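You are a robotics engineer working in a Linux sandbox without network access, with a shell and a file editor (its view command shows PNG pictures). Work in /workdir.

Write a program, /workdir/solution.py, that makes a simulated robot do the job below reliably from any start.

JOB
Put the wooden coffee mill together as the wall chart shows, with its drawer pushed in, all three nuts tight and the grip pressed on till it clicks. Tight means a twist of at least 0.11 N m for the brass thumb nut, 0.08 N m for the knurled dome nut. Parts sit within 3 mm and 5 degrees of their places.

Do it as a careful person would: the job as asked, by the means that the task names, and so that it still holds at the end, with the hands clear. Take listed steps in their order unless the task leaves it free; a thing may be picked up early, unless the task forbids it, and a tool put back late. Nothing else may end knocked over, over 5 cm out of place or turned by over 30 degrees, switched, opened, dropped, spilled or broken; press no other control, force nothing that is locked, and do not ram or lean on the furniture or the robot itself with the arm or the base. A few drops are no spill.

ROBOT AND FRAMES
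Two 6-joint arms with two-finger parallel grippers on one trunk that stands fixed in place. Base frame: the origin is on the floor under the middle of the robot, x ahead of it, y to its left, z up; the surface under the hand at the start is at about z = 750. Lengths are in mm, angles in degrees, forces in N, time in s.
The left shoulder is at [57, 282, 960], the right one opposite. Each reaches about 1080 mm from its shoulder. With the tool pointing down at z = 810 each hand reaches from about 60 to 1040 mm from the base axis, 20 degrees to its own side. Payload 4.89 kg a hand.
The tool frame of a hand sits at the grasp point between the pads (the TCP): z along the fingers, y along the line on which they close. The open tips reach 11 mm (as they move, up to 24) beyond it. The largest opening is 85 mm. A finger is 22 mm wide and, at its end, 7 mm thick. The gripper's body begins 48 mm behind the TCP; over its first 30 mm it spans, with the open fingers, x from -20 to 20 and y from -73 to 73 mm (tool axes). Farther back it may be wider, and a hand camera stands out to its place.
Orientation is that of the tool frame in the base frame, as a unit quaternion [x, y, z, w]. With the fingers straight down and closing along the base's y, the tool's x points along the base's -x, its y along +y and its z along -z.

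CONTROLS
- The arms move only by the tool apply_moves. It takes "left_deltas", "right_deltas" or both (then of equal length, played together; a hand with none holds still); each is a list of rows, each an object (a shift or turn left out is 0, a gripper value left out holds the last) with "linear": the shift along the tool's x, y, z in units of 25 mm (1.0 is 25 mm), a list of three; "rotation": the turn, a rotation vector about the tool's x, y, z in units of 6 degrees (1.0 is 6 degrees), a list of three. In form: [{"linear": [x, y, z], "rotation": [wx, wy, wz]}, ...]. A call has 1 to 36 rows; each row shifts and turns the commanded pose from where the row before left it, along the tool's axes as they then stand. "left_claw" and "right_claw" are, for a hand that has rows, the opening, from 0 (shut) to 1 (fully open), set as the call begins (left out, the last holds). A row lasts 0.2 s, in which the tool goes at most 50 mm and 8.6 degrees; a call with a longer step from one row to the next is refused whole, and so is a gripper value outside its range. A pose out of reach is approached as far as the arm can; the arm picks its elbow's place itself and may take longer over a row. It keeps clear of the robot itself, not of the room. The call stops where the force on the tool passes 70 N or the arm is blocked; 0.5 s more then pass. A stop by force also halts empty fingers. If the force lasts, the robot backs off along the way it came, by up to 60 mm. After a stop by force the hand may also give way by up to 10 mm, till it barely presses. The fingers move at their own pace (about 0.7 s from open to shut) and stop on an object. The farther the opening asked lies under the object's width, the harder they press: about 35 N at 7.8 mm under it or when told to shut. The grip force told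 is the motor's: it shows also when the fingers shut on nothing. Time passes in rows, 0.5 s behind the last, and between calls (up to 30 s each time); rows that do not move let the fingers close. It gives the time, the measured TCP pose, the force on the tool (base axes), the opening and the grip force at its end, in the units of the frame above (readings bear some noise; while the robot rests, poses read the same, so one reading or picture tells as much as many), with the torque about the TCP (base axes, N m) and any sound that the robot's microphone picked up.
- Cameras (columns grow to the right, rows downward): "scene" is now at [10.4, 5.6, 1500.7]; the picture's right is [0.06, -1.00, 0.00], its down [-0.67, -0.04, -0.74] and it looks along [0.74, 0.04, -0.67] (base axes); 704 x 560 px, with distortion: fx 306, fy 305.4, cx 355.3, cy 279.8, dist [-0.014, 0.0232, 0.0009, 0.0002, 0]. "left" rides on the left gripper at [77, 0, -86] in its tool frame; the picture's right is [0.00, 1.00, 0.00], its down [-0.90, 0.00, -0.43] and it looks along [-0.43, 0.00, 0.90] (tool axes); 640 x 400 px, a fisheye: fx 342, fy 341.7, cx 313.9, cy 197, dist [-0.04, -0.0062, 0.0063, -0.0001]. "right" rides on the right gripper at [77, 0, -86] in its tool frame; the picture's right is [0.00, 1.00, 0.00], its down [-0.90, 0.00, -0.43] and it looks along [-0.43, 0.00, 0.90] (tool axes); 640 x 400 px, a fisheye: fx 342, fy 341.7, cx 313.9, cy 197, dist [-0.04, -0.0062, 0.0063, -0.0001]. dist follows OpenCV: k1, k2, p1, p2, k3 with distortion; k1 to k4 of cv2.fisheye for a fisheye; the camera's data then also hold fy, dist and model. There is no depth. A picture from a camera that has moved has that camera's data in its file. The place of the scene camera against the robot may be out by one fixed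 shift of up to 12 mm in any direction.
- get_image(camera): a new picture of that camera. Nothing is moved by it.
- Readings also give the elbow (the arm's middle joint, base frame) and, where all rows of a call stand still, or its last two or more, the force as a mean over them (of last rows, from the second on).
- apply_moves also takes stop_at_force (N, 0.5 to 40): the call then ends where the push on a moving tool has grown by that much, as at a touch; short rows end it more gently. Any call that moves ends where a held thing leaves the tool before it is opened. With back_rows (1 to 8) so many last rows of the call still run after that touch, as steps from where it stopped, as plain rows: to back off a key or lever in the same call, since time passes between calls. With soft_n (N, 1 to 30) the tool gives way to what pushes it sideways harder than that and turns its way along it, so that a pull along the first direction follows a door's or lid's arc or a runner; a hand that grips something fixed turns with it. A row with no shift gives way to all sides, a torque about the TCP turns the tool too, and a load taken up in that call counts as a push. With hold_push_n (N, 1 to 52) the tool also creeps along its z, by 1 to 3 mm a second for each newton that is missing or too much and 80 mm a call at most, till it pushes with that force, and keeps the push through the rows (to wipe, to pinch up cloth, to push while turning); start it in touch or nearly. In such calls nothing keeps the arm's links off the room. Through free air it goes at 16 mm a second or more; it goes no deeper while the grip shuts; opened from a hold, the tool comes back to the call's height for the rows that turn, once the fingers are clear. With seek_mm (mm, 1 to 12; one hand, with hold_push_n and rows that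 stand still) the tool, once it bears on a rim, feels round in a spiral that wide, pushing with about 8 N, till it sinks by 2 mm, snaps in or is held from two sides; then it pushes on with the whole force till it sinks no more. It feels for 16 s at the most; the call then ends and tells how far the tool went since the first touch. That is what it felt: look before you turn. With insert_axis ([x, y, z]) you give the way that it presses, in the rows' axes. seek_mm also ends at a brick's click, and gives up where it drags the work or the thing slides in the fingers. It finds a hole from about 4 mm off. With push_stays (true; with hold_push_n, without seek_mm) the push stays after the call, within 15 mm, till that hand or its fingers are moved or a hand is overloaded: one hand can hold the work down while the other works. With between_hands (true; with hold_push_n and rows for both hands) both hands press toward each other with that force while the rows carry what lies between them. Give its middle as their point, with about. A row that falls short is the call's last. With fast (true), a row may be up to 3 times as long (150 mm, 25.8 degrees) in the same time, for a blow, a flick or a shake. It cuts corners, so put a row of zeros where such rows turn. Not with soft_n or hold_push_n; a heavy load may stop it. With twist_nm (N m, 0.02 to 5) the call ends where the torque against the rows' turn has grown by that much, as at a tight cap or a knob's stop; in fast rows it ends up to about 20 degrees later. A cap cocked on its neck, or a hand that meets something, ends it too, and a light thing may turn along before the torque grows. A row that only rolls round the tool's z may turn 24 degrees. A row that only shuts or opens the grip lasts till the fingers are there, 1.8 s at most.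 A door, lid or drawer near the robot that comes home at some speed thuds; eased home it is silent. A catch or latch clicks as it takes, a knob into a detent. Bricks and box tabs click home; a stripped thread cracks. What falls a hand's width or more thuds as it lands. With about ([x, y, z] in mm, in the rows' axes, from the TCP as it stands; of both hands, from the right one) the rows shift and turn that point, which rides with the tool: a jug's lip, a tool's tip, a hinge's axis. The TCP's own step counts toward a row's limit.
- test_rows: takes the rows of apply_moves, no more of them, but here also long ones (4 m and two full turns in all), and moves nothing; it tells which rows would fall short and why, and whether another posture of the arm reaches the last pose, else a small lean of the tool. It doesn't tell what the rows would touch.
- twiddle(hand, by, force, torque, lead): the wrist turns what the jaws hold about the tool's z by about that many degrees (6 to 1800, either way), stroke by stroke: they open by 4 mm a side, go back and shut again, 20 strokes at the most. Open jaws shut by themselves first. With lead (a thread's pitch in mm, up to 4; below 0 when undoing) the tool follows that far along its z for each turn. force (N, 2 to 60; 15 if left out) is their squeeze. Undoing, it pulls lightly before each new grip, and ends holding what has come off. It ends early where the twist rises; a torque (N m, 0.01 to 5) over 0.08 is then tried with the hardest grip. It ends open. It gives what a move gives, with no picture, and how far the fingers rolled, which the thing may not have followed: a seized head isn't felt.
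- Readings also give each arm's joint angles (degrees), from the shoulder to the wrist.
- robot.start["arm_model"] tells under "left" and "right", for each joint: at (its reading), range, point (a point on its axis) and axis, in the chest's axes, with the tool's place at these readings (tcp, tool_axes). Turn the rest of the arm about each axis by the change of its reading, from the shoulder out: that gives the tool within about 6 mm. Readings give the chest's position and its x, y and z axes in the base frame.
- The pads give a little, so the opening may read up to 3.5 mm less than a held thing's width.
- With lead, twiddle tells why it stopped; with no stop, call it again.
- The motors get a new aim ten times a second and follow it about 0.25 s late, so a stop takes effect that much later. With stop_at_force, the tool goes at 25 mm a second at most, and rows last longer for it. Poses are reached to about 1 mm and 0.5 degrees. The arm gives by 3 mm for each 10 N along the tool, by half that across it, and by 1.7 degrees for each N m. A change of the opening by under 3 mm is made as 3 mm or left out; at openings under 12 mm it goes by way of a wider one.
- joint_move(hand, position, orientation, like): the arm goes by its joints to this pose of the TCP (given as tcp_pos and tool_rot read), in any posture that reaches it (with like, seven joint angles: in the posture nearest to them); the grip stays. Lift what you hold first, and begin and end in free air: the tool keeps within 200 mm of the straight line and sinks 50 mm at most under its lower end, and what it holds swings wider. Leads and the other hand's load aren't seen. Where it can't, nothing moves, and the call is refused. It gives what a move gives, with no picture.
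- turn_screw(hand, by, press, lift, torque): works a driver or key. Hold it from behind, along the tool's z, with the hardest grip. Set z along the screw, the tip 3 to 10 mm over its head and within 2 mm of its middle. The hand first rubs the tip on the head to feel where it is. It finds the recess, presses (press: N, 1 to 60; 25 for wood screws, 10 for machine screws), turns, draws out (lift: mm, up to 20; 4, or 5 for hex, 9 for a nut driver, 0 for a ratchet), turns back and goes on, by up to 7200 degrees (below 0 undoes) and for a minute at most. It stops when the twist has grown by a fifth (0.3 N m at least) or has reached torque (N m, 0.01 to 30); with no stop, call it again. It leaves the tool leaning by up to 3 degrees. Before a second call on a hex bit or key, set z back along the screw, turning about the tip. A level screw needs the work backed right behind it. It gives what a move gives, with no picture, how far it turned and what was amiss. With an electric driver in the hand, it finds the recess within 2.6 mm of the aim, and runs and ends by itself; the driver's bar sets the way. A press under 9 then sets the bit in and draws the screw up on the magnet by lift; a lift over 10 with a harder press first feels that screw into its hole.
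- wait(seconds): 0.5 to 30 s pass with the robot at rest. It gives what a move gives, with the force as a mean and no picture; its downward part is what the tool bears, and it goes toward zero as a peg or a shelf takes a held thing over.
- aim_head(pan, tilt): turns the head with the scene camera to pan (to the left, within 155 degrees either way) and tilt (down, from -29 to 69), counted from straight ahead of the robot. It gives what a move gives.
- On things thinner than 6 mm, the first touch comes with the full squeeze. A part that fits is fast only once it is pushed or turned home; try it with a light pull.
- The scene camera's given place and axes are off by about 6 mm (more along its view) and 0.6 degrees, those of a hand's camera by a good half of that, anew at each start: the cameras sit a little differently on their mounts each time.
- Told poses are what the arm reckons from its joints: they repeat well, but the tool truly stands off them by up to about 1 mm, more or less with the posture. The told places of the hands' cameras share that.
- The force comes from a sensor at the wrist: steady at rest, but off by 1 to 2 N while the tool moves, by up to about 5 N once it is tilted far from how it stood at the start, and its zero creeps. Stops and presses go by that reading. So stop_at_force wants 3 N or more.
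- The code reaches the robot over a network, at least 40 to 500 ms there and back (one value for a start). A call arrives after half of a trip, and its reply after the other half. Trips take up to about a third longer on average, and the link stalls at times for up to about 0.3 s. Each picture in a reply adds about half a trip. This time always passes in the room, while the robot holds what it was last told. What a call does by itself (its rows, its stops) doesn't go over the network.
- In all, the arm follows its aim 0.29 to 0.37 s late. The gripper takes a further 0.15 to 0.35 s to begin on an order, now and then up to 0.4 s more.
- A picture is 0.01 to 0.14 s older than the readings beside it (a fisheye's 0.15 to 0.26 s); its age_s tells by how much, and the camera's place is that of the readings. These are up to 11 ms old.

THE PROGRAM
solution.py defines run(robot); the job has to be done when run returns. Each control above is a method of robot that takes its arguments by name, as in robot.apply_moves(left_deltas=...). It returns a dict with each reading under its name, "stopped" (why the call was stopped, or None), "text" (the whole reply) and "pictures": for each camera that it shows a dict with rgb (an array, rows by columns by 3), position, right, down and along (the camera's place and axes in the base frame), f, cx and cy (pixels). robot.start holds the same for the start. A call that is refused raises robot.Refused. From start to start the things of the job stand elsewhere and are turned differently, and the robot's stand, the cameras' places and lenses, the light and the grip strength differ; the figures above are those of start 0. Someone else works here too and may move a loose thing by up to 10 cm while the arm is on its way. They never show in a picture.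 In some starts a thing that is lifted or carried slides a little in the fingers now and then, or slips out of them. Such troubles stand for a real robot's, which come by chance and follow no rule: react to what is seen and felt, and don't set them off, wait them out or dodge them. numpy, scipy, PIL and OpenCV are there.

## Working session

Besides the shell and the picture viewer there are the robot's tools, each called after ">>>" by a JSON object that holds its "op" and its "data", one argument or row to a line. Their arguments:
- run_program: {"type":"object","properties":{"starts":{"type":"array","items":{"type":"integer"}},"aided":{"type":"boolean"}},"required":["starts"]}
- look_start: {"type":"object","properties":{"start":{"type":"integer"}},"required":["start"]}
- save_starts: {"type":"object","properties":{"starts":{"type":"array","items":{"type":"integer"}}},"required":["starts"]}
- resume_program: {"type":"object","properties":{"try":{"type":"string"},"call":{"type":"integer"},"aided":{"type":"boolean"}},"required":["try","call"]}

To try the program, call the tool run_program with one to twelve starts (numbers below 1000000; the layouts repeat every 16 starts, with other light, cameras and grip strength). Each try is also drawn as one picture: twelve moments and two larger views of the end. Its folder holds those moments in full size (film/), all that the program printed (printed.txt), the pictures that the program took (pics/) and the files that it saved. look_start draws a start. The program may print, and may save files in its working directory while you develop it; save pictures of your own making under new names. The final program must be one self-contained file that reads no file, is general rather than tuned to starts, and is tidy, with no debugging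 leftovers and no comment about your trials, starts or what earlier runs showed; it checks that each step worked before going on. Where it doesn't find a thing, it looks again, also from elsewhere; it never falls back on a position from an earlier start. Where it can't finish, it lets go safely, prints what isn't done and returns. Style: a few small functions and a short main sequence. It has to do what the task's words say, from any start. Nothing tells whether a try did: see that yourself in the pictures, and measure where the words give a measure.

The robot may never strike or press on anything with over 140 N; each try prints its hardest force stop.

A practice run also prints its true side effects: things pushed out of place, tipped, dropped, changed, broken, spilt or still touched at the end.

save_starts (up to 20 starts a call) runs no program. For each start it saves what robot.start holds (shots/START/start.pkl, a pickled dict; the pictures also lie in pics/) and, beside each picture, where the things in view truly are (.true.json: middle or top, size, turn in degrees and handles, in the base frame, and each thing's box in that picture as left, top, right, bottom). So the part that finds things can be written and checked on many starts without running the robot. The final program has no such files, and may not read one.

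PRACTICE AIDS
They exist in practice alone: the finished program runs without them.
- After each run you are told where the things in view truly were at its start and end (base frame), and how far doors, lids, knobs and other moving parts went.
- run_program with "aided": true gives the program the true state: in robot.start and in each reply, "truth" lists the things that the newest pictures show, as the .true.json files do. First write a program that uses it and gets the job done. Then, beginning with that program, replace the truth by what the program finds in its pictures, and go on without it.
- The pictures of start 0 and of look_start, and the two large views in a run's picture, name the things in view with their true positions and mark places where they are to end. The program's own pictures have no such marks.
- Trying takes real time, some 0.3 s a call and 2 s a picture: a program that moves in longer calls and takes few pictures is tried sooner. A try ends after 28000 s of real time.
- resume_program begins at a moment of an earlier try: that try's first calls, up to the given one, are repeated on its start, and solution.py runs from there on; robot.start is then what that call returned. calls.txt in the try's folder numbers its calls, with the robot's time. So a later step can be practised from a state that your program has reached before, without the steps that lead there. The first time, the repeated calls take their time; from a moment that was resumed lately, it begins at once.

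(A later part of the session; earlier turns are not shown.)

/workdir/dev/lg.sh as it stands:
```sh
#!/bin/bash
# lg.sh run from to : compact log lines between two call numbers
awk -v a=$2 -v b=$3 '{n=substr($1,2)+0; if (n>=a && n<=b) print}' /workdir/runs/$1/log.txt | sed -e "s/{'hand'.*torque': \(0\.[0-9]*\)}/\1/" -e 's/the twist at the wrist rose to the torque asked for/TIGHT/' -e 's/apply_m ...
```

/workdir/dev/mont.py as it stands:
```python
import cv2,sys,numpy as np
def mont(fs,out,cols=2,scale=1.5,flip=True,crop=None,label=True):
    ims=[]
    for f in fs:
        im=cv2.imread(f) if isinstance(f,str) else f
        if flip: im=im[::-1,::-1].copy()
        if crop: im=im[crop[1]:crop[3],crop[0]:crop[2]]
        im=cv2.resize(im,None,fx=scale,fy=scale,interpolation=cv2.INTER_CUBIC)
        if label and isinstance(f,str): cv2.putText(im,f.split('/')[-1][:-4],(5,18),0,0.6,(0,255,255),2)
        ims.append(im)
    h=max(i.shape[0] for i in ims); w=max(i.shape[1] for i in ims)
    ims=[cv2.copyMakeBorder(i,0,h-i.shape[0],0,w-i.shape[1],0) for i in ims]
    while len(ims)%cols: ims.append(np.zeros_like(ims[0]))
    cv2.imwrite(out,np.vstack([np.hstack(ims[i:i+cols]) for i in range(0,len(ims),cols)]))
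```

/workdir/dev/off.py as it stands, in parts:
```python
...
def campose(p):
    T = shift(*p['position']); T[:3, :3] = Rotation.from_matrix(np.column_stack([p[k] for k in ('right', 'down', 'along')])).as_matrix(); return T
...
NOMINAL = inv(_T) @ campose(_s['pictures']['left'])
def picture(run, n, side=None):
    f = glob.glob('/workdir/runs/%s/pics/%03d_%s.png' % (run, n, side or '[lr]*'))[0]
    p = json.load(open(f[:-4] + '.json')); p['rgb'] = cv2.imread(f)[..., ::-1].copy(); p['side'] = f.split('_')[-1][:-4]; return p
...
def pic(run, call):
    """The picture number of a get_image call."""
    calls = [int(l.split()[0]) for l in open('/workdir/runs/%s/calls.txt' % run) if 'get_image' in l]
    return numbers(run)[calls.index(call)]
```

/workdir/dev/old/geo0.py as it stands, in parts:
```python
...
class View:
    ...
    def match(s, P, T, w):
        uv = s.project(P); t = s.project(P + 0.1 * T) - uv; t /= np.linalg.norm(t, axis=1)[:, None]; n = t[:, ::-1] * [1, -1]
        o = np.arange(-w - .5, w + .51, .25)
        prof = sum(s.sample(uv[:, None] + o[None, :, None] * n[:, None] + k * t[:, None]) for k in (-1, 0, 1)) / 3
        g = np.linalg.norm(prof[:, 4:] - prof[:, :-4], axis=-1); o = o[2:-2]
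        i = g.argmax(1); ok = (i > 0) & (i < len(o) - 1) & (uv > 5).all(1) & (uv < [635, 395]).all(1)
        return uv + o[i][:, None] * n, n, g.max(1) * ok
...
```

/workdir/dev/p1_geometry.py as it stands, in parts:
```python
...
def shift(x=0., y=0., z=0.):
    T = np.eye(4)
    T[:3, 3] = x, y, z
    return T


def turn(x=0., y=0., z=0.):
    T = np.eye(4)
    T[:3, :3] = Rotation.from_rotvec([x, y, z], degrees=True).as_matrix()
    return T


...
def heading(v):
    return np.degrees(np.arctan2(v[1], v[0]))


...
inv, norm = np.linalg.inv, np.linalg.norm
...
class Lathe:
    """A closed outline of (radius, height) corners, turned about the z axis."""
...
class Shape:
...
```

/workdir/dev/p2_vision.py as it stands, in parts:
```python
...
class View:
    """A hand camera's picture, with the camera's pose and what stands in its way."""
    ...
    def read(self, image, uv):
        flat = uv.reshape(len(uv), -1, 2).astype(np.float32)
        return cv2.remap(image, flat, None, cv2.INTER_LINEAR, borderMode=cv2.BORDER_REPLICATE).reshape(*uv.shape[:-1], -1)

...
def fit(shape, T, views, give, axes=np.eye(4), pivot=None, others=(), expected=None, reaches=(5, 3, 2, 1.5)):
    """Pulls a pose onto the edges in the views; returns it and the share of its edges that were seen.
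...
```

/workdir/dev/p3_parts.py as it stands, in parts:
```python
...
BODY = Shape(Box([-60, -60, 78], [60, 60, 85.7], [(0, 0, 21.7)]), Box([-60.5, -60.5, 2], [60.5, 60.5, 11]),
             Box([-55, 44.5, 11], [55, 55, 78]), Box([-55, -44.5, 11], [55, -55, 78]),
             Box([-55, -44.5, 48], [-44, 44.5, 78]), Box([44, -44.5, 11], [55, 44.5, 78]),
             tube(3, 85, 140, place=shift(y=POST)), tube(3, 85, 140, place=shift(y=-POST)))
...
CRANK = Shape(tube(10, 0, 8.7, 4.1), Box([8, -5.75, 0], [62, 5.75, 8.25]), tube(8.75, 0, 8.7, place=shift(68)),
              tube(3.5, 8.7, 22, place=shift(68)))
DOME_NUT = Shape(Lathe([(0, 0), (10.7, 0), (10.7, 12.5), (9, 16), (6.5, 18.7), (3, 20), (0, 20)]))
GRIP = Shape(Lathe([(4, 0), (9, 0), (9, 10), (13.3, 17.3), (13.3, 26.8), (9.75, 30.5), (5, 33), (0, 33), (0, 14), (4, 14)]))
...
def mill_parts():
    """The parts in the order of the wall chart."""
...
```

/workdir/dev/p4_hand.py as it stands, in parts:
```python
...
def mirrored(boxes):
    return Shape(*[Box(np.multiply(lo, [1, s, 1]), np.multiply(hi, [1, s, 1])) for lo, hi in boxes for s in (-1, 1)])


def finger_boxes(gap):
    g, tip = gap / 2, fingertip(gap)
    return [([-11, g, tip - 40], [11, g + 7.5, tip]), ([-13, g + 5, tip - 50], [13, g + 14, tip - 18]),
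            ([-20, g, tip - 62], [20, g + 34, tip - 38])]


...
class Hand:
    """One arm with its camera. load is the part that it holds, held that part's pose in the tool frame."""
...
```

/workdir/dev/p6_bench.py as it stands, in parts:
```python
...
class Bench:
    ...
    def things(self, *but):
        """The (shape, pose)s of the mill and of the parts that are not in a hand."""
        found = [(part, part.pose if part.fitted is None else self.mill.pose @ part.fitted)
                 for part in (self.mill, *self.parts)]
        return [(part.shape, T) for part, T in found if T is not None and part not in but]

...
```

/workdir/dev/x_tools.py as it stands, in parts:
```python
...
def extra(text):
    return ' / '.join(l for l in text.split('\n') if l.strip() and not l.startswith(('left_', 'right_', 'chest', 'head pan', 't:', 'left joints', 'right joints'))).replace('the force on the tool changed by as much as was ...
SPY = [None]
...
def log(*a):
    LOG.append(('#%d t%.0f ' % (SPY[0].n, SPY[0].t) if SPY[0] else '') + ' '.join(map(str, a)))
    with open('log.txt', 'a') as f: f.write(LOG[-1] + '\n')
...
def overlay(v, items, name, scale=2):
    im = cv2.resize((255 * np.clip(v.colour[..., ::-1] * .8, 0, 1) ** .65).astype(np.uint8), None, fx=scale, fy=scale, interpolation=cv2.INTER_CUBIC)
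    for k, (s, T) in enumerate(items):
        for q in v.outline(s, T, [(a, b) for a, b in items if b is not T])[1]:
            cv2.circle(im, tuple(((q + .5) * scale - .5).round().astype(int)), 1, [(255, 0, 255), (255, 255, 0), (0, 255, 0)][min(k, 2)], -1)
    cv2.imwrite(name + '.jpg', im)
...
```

```bash
cd /workdir; python3 - <<'E'
import glob,re
n=0
for f in sorted(glob.glob('runs/02[0-3]_start*/log.txt')):
    for l in open(f):
        m=re.match(r'#(\d+) t\d+ +load (.*?) (True|False) \[(.*?)\] shift \[(.*?)\] turn \[(.*?)\] gap \S+ ERR \[(.*?)\].*tilt (\d+)',l)
        if m:
            n+=1; e=[float(x) for x in m[7].split()]
            if m[3]=='False' or abs(e[2])>1.9 or max(abs(e[0]),abs(e[1]))>2.2: print(f[5:8]+f[14:16],m[1],m[2][-9:],m[3][0],m[4],'|',*m[5].split(),'|',m[6].split()[1],'| ERR',*e,'t',m[8])
print(n)
E
```

```text
02035 163 bridge T 0.65, 0.65 | -0.5 -0.1 0.5 | -0.1 | ERR -0.6 0.7 -2.5 t 0
02035 182 thumb nut F 0.64, 0.74 | 1.9 0.1 -2.2 | 2.8 | ERR -1.7 1.3 2.3 t 1
02035 468 grip F 0.31, 0.72 | 1. -0.5 4.2 | -7.7 | ERR 0.4 -0.7 -0.0 t 6
02038 119 spindle F 0.57, 0.72 | -4. -0.8 4.2 | 3.2 | ERR 1.6 2.5 -4.1 t 0
02038 122 spindle T 0.7, 0.74 | -0.2 -0.1 -0.2 | -0.5 | ERR 2.7 3.4 -4.6 t 3
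02038 124 spindle T 0.77, 0.71 | 0.3 -0. -0.1 | 0.1 | ERR 1.9 3.0 -3.5 t 2
02038 126 spindle T 0.76, 0.65 | 0.2 -0.1 -0. | 0.2 | ERR 1.6 2.9 -3.5 t 2
02038 274 spacer F 0.58, 0.67 | -6.1 0.1 9.5 | 5.5 | ERR 3.9 4.4 -9.7 t 0
02038 277 spacer T 0.66, 0.66 | 0. -0. -0.1 | 0.1 | ERR 4.1 5.6 -9.3 t 5
02038 279 spacer T 0.67, 0.67 | 0.2 0.1 -0.1 | 0. | ERR 5.0 4.4 -9.2 t 5
02038 281 spacer T 0.63, 0.62 | 0.2 -0. -0.1 | 0.1 | ERR 4.8 4.9 -9.5 t 5
02038 297 spacer T 0.56, 0.59 | 0.1 -0.1 0.1 | -0.1 | ERR 3.8 5.3 -9.3 t 1
02038 310 ing wheel F 0.51, 0.59 | -1.4 0.8 2.5 | 0.4 | ERR 1.3 0.3 -3.0 t 1
02038 313 ing wheel T 0.65, 0.65 | 0.1 0.2 -0.2 | -0.4 | ERR 0.4 1.1 -2.5 t 1
02038 317 ing wheel T 0.64, 0.6 | -0. 0.1 -0.2 | -0.3 | ERR 0.1 0.7 -2.2 t 1
02040 109 spindle F 0.52, 0.65 | -2.6 0.3 3.7 | 1.2 | ERR 0.9 2.2 -3.4 t 0
02040 112 spindle T 0.62, 0.65 | -0.3 -0.1 0.3 | -0.2 | ERR 1.0 1.9 -3.3 t 1
02040 114 spindle T 0.67, 0.67 | 0. -0.1 0. | 0.2 | ERR 1.0 1.5 -4.2 t 1
02040 116 spindle T 0.67, 0.63 | -0.1 0.1 0.2 | 0.2 | ERR 1.6 2.0 -3.6 t 1
02040 274 spacer F 0.54, 0.64 | -2.1 0.3 3.1 | 3.3 | ERR 1.0 1.9 -3.2 t 0
02040 277 spacer T 0.65, 0.69 | 0. -0. 0.1 | 0.2 | ERR 0.5 2.2 -3.1 t 3
02040 279 spacer T 0.62, 0.6 | -0. 0. 0. | 0.1 | ERR 0.7 2.0 -2.8 t 4
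02040 281 spacer T 0.64, 0.63 | -0.1 0. 0.1 | 0.1 | ERR 0.9 2.0 -3.4 t 4
02040 297 spacer T 0.54, 0.54 | -0. 0.1 -0.2 | 0.1 | ERR 1.0 2.2 -3.5 t 0
02044 164 bridge T 0.75, 0.76 | -0.1 -0. 0.4 | -0.4 | ERR -0.1 -2.3 -0.9 t 0
02044 325 dome nut F 0.65, 0.78 | 2.3 -0.3 -2.7 | 1.4 | ERR -0.5 -0.9 3.4 t 0
02044 328 dome nut T 0.78, 0.78 | 0.2 -0. -0.2 | 0.1 | ERR -0.9 -1.0 3.5 t 1
02044 330 dome nut T 0.77, 0.77 | 0.1 -0. -0.1 | 0.1 | ERR -0.8 -1.0 3.5 t 1
02044 332 dome nut T 0.75, 0.74 | 0.1 0.1 -0.1 | 0.1 | ERR -0.9 -1.3 3.7 t 1
02044 351 dome nut T 0.64, 0.65 | 0.1 -0. -0.2 | 0.1 | ERR -0.6 -1.3 3.4 t 1
02044 353 dome nut F 0.59, 0.7 | -2.1 0.1 1.1 | 12.1 | ERR 1.0 0.5 1.1 t 1
02044 412 grip T 0.76, 0.82 | 0.1 -0. -1. | 0.1 | ERR -0.3 0.1 -2.2 t 2
02155 87 spindle F 0.54, 0.7 | 0.2 -0.3 9.7 | 0.5 | ERR -0.0 -0.1 4.2 t 1
02155 90 spindle T 0.73, 0.66 | -0. -0. -0. | 0.1 | ERR 0.8 0.2 4.1 t 1
02155 92 spindle T 0.65, 0.69 | 0.3 0. -0. | 0.2 | ERR 0.4 0.5 4.1 t 1
02155 94 spindle T 0.62, 0.64 | -0.1 -0.1 0. | -0. | ERR 0.7 0.5 4.5 t 1
02155 175 thumb nut F 0.6, 0.7 | 1. 0.2 -1.2 | 3.8 | ERR -1.1 1.2 0.7 t 0
02161 294 ing wheel T 0.58, 0.61 | -0.6 0.1 -0.4 | -0.1 | ERR 0.9 1.1 -2.0 t 0
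02364 68 drawer F 0.43, 0.6 | 2. 0.1 5.8 | 4.8 | ERR -0.4 -0.2 0.8 t 5
02364 104 drawer F 0.54, 0.63 | 1.4 -0.1 3.9 | 3.3 | ERR 0.5 -0.4 -0.6 t 2
02364 140 drawer F 0.46, 0.61 | 1.8 -0.1 4. | 3. | ERR -0.0 -0.4 0.2 t 2
02364 491 dome nut F 0.61, 0.7 | 0. 0.5 -1.4 | 4. | ERR -0.4 -0.0 1.1 t 0
02364 567 grip F 0.62, 0.79 | 2.9 0. -1.2 | 20.1 | ERR -0.0 -1.2 1.5 t 2
02364 592 grip T 0.83, 0.66 | -0.7 0.2 -0.2 | 0.1 | ERR -1.5 0.9 -2.0 t 7
02364 594 grip T 0.84, 0.79 | -0.1 0. 0.1 | 0.2 | ERR -1.5 0.3 -2.2 t 7
02364 596 grip T 0.83, 0.75 | -0. 0.1 0. | 0.2 | ERR -1.3 0.1 -2.1 t 7
02364 650 grip T 0.76, 0.79 | 0.1 -0. -0.1 | 0.1 | ERR -0.0 -0.3 -2.2 t 4
02370 467 grip T 0.65, 0.67 | 0.2 0.1 -0.1 | 0. | ERR 0.2 -2.3 -0.1 t 4
02371 191 bridge T 0.65, 0.65 | -0.1 0. 0.5 | -0.4 | ERR -0.1 0.9 -2.3 t 0
02371 206 thumb nut F 0.64, 0.74 | 0.5 0.4 -0.2 | 4.2 | ERR -0.9 1.0 0.5 t 0
02371 377 dome nut F 0.59, 0.72 | 0.7 0. -2.6 | 0.2 | ERR -0.9 -0.8 3.0 t 0
02371 379 dome nut T 0.78, 0.78 | 0.4 -0. -0.5 | 0.1 | ERR -1.4 -1.2 3.5 t 0
02371 381 dome nut T 0.69, 0.65 | 0.2 -0.1 -0.3 | 0. | ERR -1.5 -1.5 3.2 t 0
02371 383 dome nut T 0.7, 0.7 | 0.1 -0. -0.3 | 0. | ERR -1.3 -1.4 3.5 t 0
02373 86 drawer F 0.46, 0.57 | 1.9 -0.1 5.4 | 4.5 | ERR -0.0 -1.2 -0.7 t 5
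02373 107 drawer F 0.47, 0.6 | 1.6 -0.3 5.2 | 2.3 | ERR 1.6 -0.9 -1.4 t 1
02373 423 dome nut F 0.44, 0.71 | 0.9 -0. -1.4 | 12.1 | ERR -0.3 -0.8 1.5 t 1
02374 408 dome nut F 0.66, 0.74 | 0.5 -0. -0.9 | 12. | ERR -0.7 -1.1 0.9 t 0
02374 491 grip T 0.67, 0.7 | 0.1 0. -0.3 | -0. | ERR -0.1 -0.0 -2.1 t 4
02375 231 thumb nut F 0.63, 0.73 | 0.9 0.1 -1.1 | 3.9 | ERR -0.3 0.2 1.0 t 1
02375 415 dome nut F 0.55, 0.63 | 0.4 0.9 -1.1 | 16. | ERR -0.2 0.0 0.5 t 1
02379 53 drawer T 0.54, 0.59 | -0.5 0.2 0.5 | -0.5 | ERR -1.3 0.7 2.8 t 2
02379 68 drawer F 0.42, 0.55 | 1.5 -0.2 7.1 | 7. | ERR -0.3 0.1 -1.4 t 5
569
```

```bash
cd /workdir; n=$(grep "STEP stack crank" runs/023_start75/log.txt | head -1 | cut -d' ' -f1 | tr -d '#'); dev/lg.sh 023_start75 $n 470 330 | grep -v " mill True\|{saf: 4}" | cut -c1-300 | head -34
```

```text
#378 t954 seated setting wheel True True 0.81 [ 0.9 -0.9 2.7][ 1.1 -0.4 0. ] ERR [-1.4 -0.4 0.3] (true z896.0 yaw 57.0 tilt 0)
#378 t954 STEP stack crank wall 1421
#378 t954 plan crank right 5.4 [ 713. -113. 780.] y-90 t0 tips [24. -0. 2.1]
#379 t959 {'right_claw': 0.2411764705882353} [ 713.5 -112.1 959.5] F [-0.1 0.2 0. ] | stops so far: 1, the hardest at 70 N
#380 t961 {} [ 715.9 -111.7 828.2] F [-0.1 0.5 0.4] | stops so far: 1, the hardest at 70 N
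#381 t961 find crank True need 0.25 [0.6, 0.5, 0.4, 0.0] [714. -89.6 754. ][ 0. 0. -89.9] ERR [ 0. -0. 0.] (true z754.0 yaw -90.0 tilt 0)
#381 t961 plan crank right 4.9 [ 714. -114. 780.] y-90 t0 tips [24. -0. 2.1]
#382 t963 {} [ 714.1 -113.6 812.4] F [-0.4 0. -0.1] | stops so far: 1, the hardest at 70 N
#383 t966 {saf: 5} [ 713.9 -113.5 779.7] F [-0.2 0.3 0.6] | stops so far: 1, the hardest at 70 N
#384 t967 {'right_claw': 0.0} [ 714.2 -113.5 780.7] F [-0.1 0.4 0.6] | stops so far: 1, the hardest at 70 N
#385 t969 {saf: 7} [ 714.2 -113.5 800.2] F [-0.2 0. -1. ] | stops so far: 1, the hardest at 70 N
#386 t971 {} [ 712.1 -114.5 961.5] F [-0.2 0.3 -0.8] | stops so far: 1, the hardest at 70 N
#387 t974 {} [602.1 8.5 961.2] F [ 0.1 0.5 -0.6] | stops so far: 1, the hardest at 70 N
#388 t974 load crank True [0.53, 0.53] shift [0.3 0.2 0.1] turn [ 0. -0. -0.2] gap 12.0 ERR [ 0.2 -0.6 -0.5] (true z934.0 yaw -14.0 tilt 1)
#389 t976 {saf: 6} [603.1 9.7 960. ] F [ 0. 0.1 -0.5] | stops so far: 1, the hardest at 70 N
#390 t976 load crank True [0.56, 0.56] shift [-0.1 -0. 0. ] turn [ 0. 0. -0.2] gap 12.0 ERR [ 0.4 -0.4 -0.7] (true z933.0 yaw -14.0 tilt 1)
#391 t977 {saf: 6} [604. 9.6 956.4] F [ 0. 0.2 -0.5] | stops so far: 1, the hardest at 70 N
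#392 t977 load crank True [0.57, 0.57] shift [-0.1 0. 0.3] turn [ 0. 0.3 -0. ] gap 12.0 ERR [ 0.4 -0.5 -0.6] (true z929.0 yaw -14.0 tilt 1)
#393 t979 {saf: 6} [602.6 9.7 952.3] F [ 0.2 0. -0.3] | stops so far: 1, the hardest at 70 N
#395 t982 {} [603.4 9.9 952.9] F [-0.1 0. -0.3] | stops so far: 1, the hardest at 70 N
#396 t986 lower True [603. 10. 932.] y-15 t-0 off [ 1.4 -0.1 -0. ] F [-0.2 -0.1 0.5]
#397 t988 {'right_claw': 0.2411764705882353} [604.8 10.4 931.9] F [-0.2 0.4 0.2] | stops so far: 1, the hardest at 70 N
#398 t989 {} [604.5 10.4 983.6] F [ 0.1 0.4 -0.3] | stops so far: 1, the hardest at 70 N
#399 t989 seated crank False False 0.39 [-0.1 1.8 11.5][ 0.1 1.2 -3.1] ERR [-3.6 -1.2 3. ] (true z896.0 yaw -12.0 tilt 8)
#399 t989 MISHAP the crank is not on its seat | last fit 0.39
#400 t992 {'right_claw': 0.3447058823529412} [604.6 10.5 983.4] F [0. 0.2 0. ] | stops so far: 1, the hardest at 70 N
#401 t995 {'right_claw': 1.0} [ 432. -199.6 976.4] F [-0.1 -1.2 0. ] | stops so far: 1, the hardest at 70 N
#402 t996 {} [ 431.8 -197.3 980. ] F [-0.6 -0.9 0.4] | stops so far: 1, the hardest at 70 N
#403 t999 {'left_claw': 1.0} [580.1 15.4 974.7] F [ 0.3 0.9 -0.2] | stops so far: 1, the hardest at 70 N
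#404 t999 seated crank True True 0.45 [ 0.5 -0.3 7.3][2.4 1.2 2.2] ERR [-3.6 -1.3 3. ] (true z896.0 yaw -12.0 tilt 8)
#404 t999 STEP screw_dome_nut_on dome nut wall 1472
#404 t999 plan dome nut right 1.9 [ 651. -156. 781.] y45 t0 tips [0. 0. 3.]
#405 t1003 {'left_claw': 1.0} [430.8 228.1 979.8] F [ 0.7 0.2 -0.5] | stops so far: 1, the hardest at 70 N
#406 t1005 {'right_claw': 0.3576470588235294} [ 651.1 -154.7 929.3] F [-0.2 0.2 0.4] | stops so far: 1, the hardest at 70 N
```

```bash
cd /workdir; sed -i "s/'left joints', 'right joints')/'left joints', 'right joints', 'stops so far')/" dev/x_tools.py; sed -i 's/| stops so far: 1, the hardest at 70 N$/|SSF/; s/ \/ stops so far: 1, the hardest at 70 N//; s/stops so far: 1, the hardest at 70 N \/ //' runs/023_start75/log.txt; k=$(grep -n "SSF\|70 N\|force on the tool passed\|passe" runs/023_start75/log.txt | head -1 | cut -d: -f1); sed -n "$((k-4)),$((k+1))p" runs/023_start75/log.txt | cut -c1-260;  dev/lg.sh 023_start75 425 460 400 | grep -v " mill True\|SSF" | cut -c1-330 | head -12; echo; dev/lg.sh 023_start64 540 790 200 | grep -v " mill True\| load .*True" | cut -c1-170 | head -48
```

```text
#168 t333     apply_moves {'stop_at_force': 4} [578.4   7.4 869.1] F [-0.5  0.4 -0.7] | stopped in row 6 (right hand): touch
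#170 t336     apply_moves {'stop_at_force': 4} [578.7   5.2 870.8] F [-0.9 -0.5  0. ] | stopped in row 6 (right hand): touch
#172 t339     apply_moves {'stop_at_force': 4} [579.9   4.9 870.2] F [-0.6 -0.5 -0.7] | stopped in row 6 (right hand): touch
#174 t342     apply_moves {'stop_at_force': 4} [579.1   7.4 869.6] F [-1.1  0.4 -1. ] | stopped in row 7 (right hand): touch
#175 t346     apply_moves {'hold_push_n': 12, 'seek_mm': 3} [578.9   6.9 859.5] F [-0.4  0.8 -3. ] | the right tool went since the first touch: [-0.6, -0.7, -9.7] / stopped in row 1 (right hand): the force on the tool passed its limit at 70 N (the readings are
#176 t346   load grinding ring True [0.52, 0.52] shift [ 0.5 -0.   0.1] turn [-0.1  0.8  0. ] gap 52.0 ERR [ 0.3  1.  -0.4] (true z824.0 yaw -60.0 tilt 0)
#425 t1030 {saf: 4} [575. 16.4 951.2] F [-0.6 -0.7 1.2] | row 3 (right hand): touch
#427 t1033 {saf: 4} [578.4 13.3 951.1] F [-0.2 -0.2 1. ] | row 4 (right hand): touch
#429 t1036 {saf: 4} [579.6 12.3 951.4] F [ 0.1 -0.3 0.9] | row 4 (right hand): touch
#431 t1039 {saf: 4} [579.4 14.9 951.8] F [-0.3 -0.4 0.8] | row 4 (right hand): touch
#433 t1042 {saf: 4} [577.4 14.6 951.3] F [-0.7 -0.2 0.6] | row 5 (right hand): touch
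#435 t1044 {saf: 4} [576.3 12.5 951. ] F [-0.4 -0.3 1.2] | row 4 (right hand): touch
#437 t1047 {saf: 4} [577.3 11.6 950.8] F [-0.1 -0.4 0.9] | row 4 (right hand): touch
#439 t1050 {saf: 4} [579.3 11.6 951.2] F [-0.4 -0.3 1.2] | row 4 (right hand): touch
#441 t1052 {saf: 4} [581.2 12.6 951.9] F [-0.6 -0.5 0.4] | row 4 (right hand): touch
#443 t1055 {saf: 4} [580.3 14.9 952. ] F [-0.5 -0.5 0.5] | row 4 (right hand): touch
#445 t1058 {saf: 4} [579.7 16. 951.8] F [ 0. -0.3 0.9] | row 4 (right hand): touch
#447 t1060 {saf: 4} [577.8 16.1 951.5] F [-0.1 -0.1 0.7] | row 3 (right hand): touch

#542 t1314 {saf: 4} [687.9 121.1 958.4] F [-0.1 -0.2 1.4] | row 14 (right hand): touch
#542 t1314 touch dome nut 0.4
#543 t1315 STEP point_crank crank wall 2394
#557 t1342 STEP press_grip_on grip wall 2436
#557 t1342 plan grip right 20.1 [ 731. -129. 787.] y116 t41 tips [-1.9 0.5 15.5]
#560 t1347 find grip True need 0.25 [0.74, 0.62, 0.61, 0.6] [ 711.8 -101.5 767.5][ 49.2 80.2 -49.2] ERR [-0.8 1.8 0.4] (true z754.0 yaw -63.0 tilt 91)
#560 t1347 plan grip right 21.2 [ 729. -123. 788.] y117 t30 tips [-0.2 0.1 15.3]
#567 t1359 load grip False [0.62, 0.79] shift [ 2.9 0. -1.2] turn [ 0. 20.1 0. ] gap 26.9 ERR [-0. -1.2 1.5] (true z947.0 yaw 137.0 tilt 2)
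#575 t1368 {saf: 12} [682.1 68. 957.1] F [-0.9 0.4 1.9] | row 8 (right hand): touch
#577 t1371 {saf: 12} [683. 67.7 956.6] F [-1.1 -0.2 1.5] | row 8 (right hand): touch
#579 t1374 {saf: 12} [682.4 69.3 955.6] F [-0.8 0. 1.7] | row 8 (right hand): touch
#581 t1378 {saf: 12} [681.3 68. 954.7] F [-1.1 -0.6 1.9] | row 9 (right hand): touch
#583 t1381 {saf: 12} [681.2 66.1 954.9] F [-1. -1.2 1.4] | row 10 (right hand): touch
#585 t1385 {saf: 12} [682.6 66.3 954.5] F [-1. -1.8 2.7] | row 8 (right hand): touch
#587 t1388 {saf: 12} [682.1 67.2 954.7] F [-0.8 -1.2 1.7] | row 9 (right hand): touch
#588 t1405 {'hold_push_n': 12, 'seek_mm': 3} [680.9 65.8 952.7] F [-0.1 4.3 6.9] | the right tool went since the first touch: [-1.0, -1.4, -1.7]
#588 t1405 lower False [682. 68. 943.] y122 t-38 off [-1.1 -1.7 10.1] F [-0.1 4.3 6.9]
#598 t1416 {saf: 12} [683. 66.6 953.6] F [-0.6 -0.6 1.9] | row 11 (right hand): touch
#600 t1420 {saf: 12} [683.9 66.6 953.8] F [-0.6 -0.2 1.5] | row 11 (right hand): touch
#602 t1424 {saf: 12} [683. 67.7 953.3] F [-0.6 -0.9 2.3] | row 10 (right hand): touch
#604 t1428 {saf: 12} [681.9 67.4 953.2] F [-0.4 -0.7 2.2] | row 10 (right hand): touch
#604 t1428 lower True [682. 66. 943.] y122 t-38 off [-0.6 1. 10. ] F [-0.4 -0.7 2.2]
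#605 t1429 {'right_claw': 0.4188235294117647} [682. 67.2 952.3] F [-0.4 -1.3 -0.5] | heard: thud
#609 t1438 touch grip -6.2
#615 t1452 MISHAP the grip does not click | last fit 0.83
#619 t1457 seated grip False False 0.25 [ 0.4 -0.7 9.5][-1.5 -0.2 -0.1] ERR [ 46. 22.2 164.5] (true z746.0 yaw -19.0 tilt 90)
#621 t1458 find grip True need 0.4 [0.65, 0.59, 0.38, 0.36] [640.4 14.3 763.6][-55.4 79.1 53.7] ERR [ 0. -0.2 0. ] (true z746.0 yaw -19.0 tilt 90)
#621 t1458 plan grip right inf [642. 19. 781.] y70 t43 tips [-0.3 0. 21.8]
#621 t1458 plan grip right inf [642. 19. 781.] y70 t43 tips [-0.3 0. 21.8]
#621 t1458 plan grip right 7.1 [643. 22. 778.] y-110 t-43 tips [ 2.3 -0. 24.3]
#624 t1465 find grip True need 0.25 [0.74, 0.65, 0.63, 0.5] [640. 13.9 762.7][-56. 78. 55.1] ERR [-0.7 -0.5 -0.6] (true z746.0 yaw -19.0 tilt 90)
#624 t1465 plan grip right 6.9 [642. 21. 777.] y-109 t-44 tips [ 2.3 -0. 24.3]
#633 t1482 {saf: 4} [ 611.9 -112.8 776.6] F [ 1.6 -0.6 1.4] | row 7 (right hand): touch
#635 t1485 plan grip right 7.4 [ 590. -122. 779.] y20 t30 tips [ 4.8 0. 19.3]
#639 t1490 find grip True need 0.25 [0.69, 0.6, 0.42, 0.42] [ 620. -109.9 761.4][ 113.8 21. -117.7] ERR [ 1.6 1.2 -1.1] (true z746.0 yaw 110.0 tilt 90)
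#639 t1490 plan grip right 7.5 [ 586. -123. 777.] y21 t43 tips [ 2.3 0. 19.8]
#652 t1510 lower True [685. 63. 948.] y122 t-43 off [ 0.1 -0.3 -2.5] F [-1.1 -1.6 0.3]
#654 t1513 {} [685.1 62.9 978.8] F [-0.6 -1.4 -1.1] | heard: thud
#657 t1520 touch grip -6.3
#663 t1535 MISHAP the grip does not click | last fit 0.88
#665 t1538 MISHAP the right hand did not get to its place | last fit 0.88
#669 t1542 seated grip False False 0.28 [0.2 0.1 0.3][ 1.1 -1.3 0. ] ERR [ 64.8 118.8 164.5] (true z741.0 yaw -128.0 tilt 73)
#672 t1545 find grip True need 0.4 [0.41, 0.4, 0.4, 0.33] [640.5 -76.8 759.4][-95.7 29.4 117.1] ERR [ 0. -0.8 -0.4] (true z741.0 yaw -128.0 tilt 73)
#672 t1545 plan grip right 5.6 [614. -59. 779.] y-34 t34 tips [ 4. -0. 18.1]
#675 t1550 find grip True need 0.25 [0.71, 0.62, 0.61, 0.46] [641.3 -76.3 756.8][-89.9 25.3 123.1] ERR [ 0.9 -1.1 -1.3] (true z741.0 yaw -128.0 tilt 73)
#675 t1550 plan grip right 5.3 [617. -61. 779.] y-32 t27 tips [ 4.8 0. 17.2]
#688 t1572 lower True [684. 61. 945.] y122 t-43 off [-0.4 0.3 -3. ] F [-0.1 -1.5 -0.4]
#689 t1574 {'right_claw': 0.4188235294117647} [683.9 61.1 942.2] F [-0.1 -1.4 -0.2] | heard: thud
```

```bash
cd /workdir; dev/lg.sh 023_start75 447 520 600 | grep "reach\|thread\|seated" | cut -c1-420 | head -4; dev/lg.sh 023_start75 150 166 200 | grep -v SSF | cut -c1-175;  dev/lg.sh 023_start75 405 424 200 | grep " load \| mill " | cut -c1-175; dev/lg.sh 023_start64 663 666 400 | cut -c1-330; for s in 70 74; do awk '/STEP press/{c=1} c' runs/023_start$s/log.txt | grep -v " mill \| load " | cut -c1-150 | tail -9; done
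```

```text
#453 t1069 thread True [578. 13. 940.] y46 t17 off [-3. -1. 9.6] F [-0.4 -0.6 0.6]
#456 t1072 seated dome nut True True 0.57 [ 0.1 -0.4 7.5][-0.4 -0.4 0. ] ERR [ 1.2 0. -8. ] (true z920.0 yaw -119.0 tilt 8)
#460 t1079 {} [444.3 36.1 908. ] F [-0.9 1.3 -1.5] | left hand out of reach, approached as far as the arm can: row 4 (row 4: the arm would meet the robot's body; short by 10.0 mm and 0.0 degrees)
#469 t1094 {} [444.6 35.2 906.6] F [-0.8 1. -1.4] | left hand out of reach, approached as far as the arm can: row 4 (row 4: the arm would meet the robot's body; short by 9.0 mm and 0.0 degrees)
#156 t312 load grinding ring True [0.65, 0.65] shift [-0.7 0.4 1. ] turn [ 0.1 1. -0. ] gap 52.0 ERR [ 1. 1.6 -0.4] (true z936.0 yaw -60.0 tilt 0)
#156 t312 mill True 0.62 moved [ 0.5 -0.7] [581.4 16. 750. ][ 0. 0. -0.2] ERR [ 0.4 -1. 1. ] (true z750.0 yaw -90.0 tilt 0)
#158 t314 load grinding ring True [0.67, 0.67] shift [-0.2 0.1 0.3] turn [ 0. 0.1 -0. ] gap 52.0 ERR [ 0.6 1.2 -1.2] (true z933.0 yaw -60.0 tilt 1)
#158 t314 mill True 0.56 moved [0. 0.] [581.4 16.1 750. ][ 0. 0. -0.4] ERR [ 0.4 -0.9 1. ] (true z750.0 yaw -90.0 tilt 0)
#160 t320 load grinding ring True [0.61, 0.61] shift [ 0.4 0.1 -0.4] turn [ 0. 0. -0.] gap 52.0 ERR [-0.2 1.2 -0.7] (true z843.0 yaw -60.0 tilt 1)
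#160 t320 mill True 0.54 moved [-0.1 0.3] [581.3 16.4 750. ][ 0. 0. -0.2] ERR [ 0.3 -0.6 1. ] (true z750.0 yaw -90.0 tilt 0)
#162 t324 {saf: 4} [579.6 7. 869.6] F [-0.9 0.8 -0.9] | row 7 (right hand): touch
#164 t327 {saf: 4} [581. 6.2 870.8] F [-1. -0.8 0.7] | row 5 (right hand): touch
#166 t330 {saf: 4} [580. 7.5 869.6] F [-0.8 -1. -1.8] | row 5 (right hand): touch
#415 t1019 load dome nut False [0.55, 0.63] shift [ 0.4 0.9 -1.1] turn [-0. 16. 0.] gap 22.1 ERR [-0.2 0. 0.5] (true z938.0 yaw -135.0 tilt 1)
#415 t1019 mill True 0.59 moved [-0.9 0.3] [579.2 15.5 750. ][0. 0. 1.] ERR [-1.8 0.5 1. ] (true z750.0 yaw -90.0 tilt 0)
#418 t1022 load dome nut True [0.62, 0.64] shift [-0.2 -0.1 -0. ] turn [-0. 0. 0.] gap 22.1 ERR [ 0.1 -0.2 0.8] (true z936.0 yaw -134.0 tilt 17)
#418 t1022 mill True 0.72 moved [ 1.3 -0.6] [580.5 14.9 750. ][0. 0. 0.9] ERR [-0.5 -0.1 1. ] (true z750.0 yaw -90.0 tilt 0)
#420 t1024 load dome nut True [0.65, 0.68] shift [0.2 0.1 0.1] turn [ 0. -0. -0.] gap 22.1 ERR [-0.3 -0.1 0.6] (true z929.0 yaw -134.0 tilt 17)
#420 t1024 mill True 0.69 moved [0.2 0.2] [580.7 15.1 750. ][0. 0. 0.6] ERR [-0.3 0.1 1. ] (true z750.0 yaw -90.0 tilt 0)
#422 t1026 load dome nut True [0.6, 0.63] shift [0.1 0. 0.1] turn [ 0. 0. -0.] gap 22.1 ERR [-0. -0.2 0.6] (true z926.0 yaw -134.0 tilt 17)
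#422 t1026 mill True 0.71 moved [-0.1 0.3] [580.7 15.4 750. ][0. 0. 0.8] ERR [-0.3 0.4 1. ] (true z750.0 yaw -90.0 tilt 0)
#663 t1535 MISHAP the grip does not click | last fit 0.88
#665 t1538 MISHAP the right hand did not get to its place | last fit 0.88
#472 t1258     apply_moves {'stop_at_force': 12} [ 684.4 -129.2  946.9] F [-1.7 -0.7 -0.5] | stopped in row 14 (right hand): touch
#472 t1258   lower True [ 683. -129.  943.] y-73 t58 off [ 1.4 -0.   4. ] F [-1.7 -0.7 -0.5]
#476 t1268     apply_moves {'stop_at_force': 4} [ 688.  -146.3  968.2] F [-0.3 -0.4  2.2] | stopped in row 15 (right hand): touch
#476 t1268   touch grip 0.4
#478 t1274     apply_moves {'hold_push_n': 22} [ 689.3 -146.7  964.4] F [-0.6 -1.9 22. ] | heard: snap
#479 t1275 STEP point_crank crank wall 2308
#491 t1294 STEP slide_drawer_in drawer wall 2335
#496 t1303   gap 1.0 0.78 ERR [ 0.5 -0.3 -0.8] (true z762.0 yaw -90.0 tilt 0)
#500 t1311 END wall 2348
#481 t1290   plan grip right 9.9 [ 556. -112.  779.] y-140 t30 tips [ 3.9 -0.  12.9]
#495 t1318   lower True [629.  62. 936.] y119 t-58 off [ 0.3  0.2 -0.8] F [ 1.2 -0.1  2. ]
#500 t1330     apply_moves {'stop_at_force': 4} [636.6  47.3 968.3] F [ 0.6 -0.3  0.7] | stopped in row 15 (right hand): touch
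#500 t1330   touch grip 0.2
#502 t1335     apply_moves {'hold_push_n': 22} [638.6  46.7 964.7] F [ 0.  -5.3 21.4] | heard: snap
#503 t1337 STEP point_crank crank wall 2291
#532 t1387 STEP slide_drawer_in drawer wall 2359
#537 t1396   gap 1.4 0.65 ERR [ 0.2 -1.  -0.8] (true z762.0 yaw -91.0 tilt 0)
#542 t1405 END wall 2372
```

```bash
cd /tmp; ls /workdir/runs/023_start74/pics | tail -4; cat > t4.py <<'E'
exec(open('/workdir/dev/off.py').read())
from mont import mont
TR = {'023_start74': (-94, -91), '023_start70': (-87, -90), '023_start71': (-89, -88), '023_start73': (-90, -91), '023_start79': (-92, -90), '023_start65': (-91, -92)}
ims = []
for run, (cy, my) in TR.items():
    L = open('/workdir/runs/%s/log.txt' % run).read().splitlines()
    n1 = [int(l.split()[0][1:]) for l in L if 'STEP slide' in l][-1]
    st = pickle.load(open('/workdir/runs/%s/s%03d.pkl' % (run, n1), 'rb')); M = st['mill']
    p = picture(run, pic(run, n1)); h = Hand.__new__(Hand); h.__dict__.update(st['hands'][1]); h.pose = campose(p) @ inv(NOMINAL)
    v = View(p, h.pose @ h.mount, h.white, [(mirrored(finger_boxes(85)), h.pose)])
    parts = mill_parts(); things = [(BODY, M)] + [(q.shape, M @ f) for q, (a, f, s) in zip(parts, st['parts']) if q.name != 'crank']
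    T0 = M @ st['parts'][9][1]; out = ['%.1f' % heading(T0[:3, 0])]
    G = Shape(*CRANK.pieces[:3], Lathe(GRIP.pieces[0].outline, shift(68, 0, 5.7)), Lathe(DOME_NUT.pieces[0].outline, shift(z=9)))
    for shape, oth, give in ((CRANK, things, [2, 2, 1, 2, 2, 4]), (CRANK, things[:-1], [2, 2, .5, 1, 1, 4]), (G, things[:-2], [2, 2, .5, 1, 1, 4])):
        T, s = fit(shape, M @ shift(z=155) @ turn(z=heading(T0[:3, 0]) - heading(M[:3, 0])), [v], give, pivot=np.zeros(3), others=oth); out.append('%.1f (%.2f) %s' % (heading(T[:3, 0]), s, (T - M)[:3, 3]))
    print(run, 'true', cy, 'mill', my + 90, 'est mill %.1f' % heading(M[:3, 0]), '|', ' | '.join(out))
    overlay(v, [(G, T)], '/tmp/c_' + run); ims.append('/tmp/c_' + run + '.jpg')
mont(ims[:2], '/tmp/a.png', scale=.6, flip=False)
E
PYTHONPATH=/workdir/dev python3 t4.py
```

```text
583_right.json
583_right.png
589_left.json
589_left.pngTraceback (most recent call last):
  File "/tmp/t4.py", line 1, in <module>
    exec(open('/workdir/dev/off.py').read())
    ~~~~^^^^^^^^^^^^^^^^^^^^^^^^^^^^^^^^^^^^
  File "<string>", line 3, in <module>
  File "/workdir/dev/p1_geometry.py", line 4, in <module>
    import cv2
ModuleNotFoundError: No module named 'cv2'
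```

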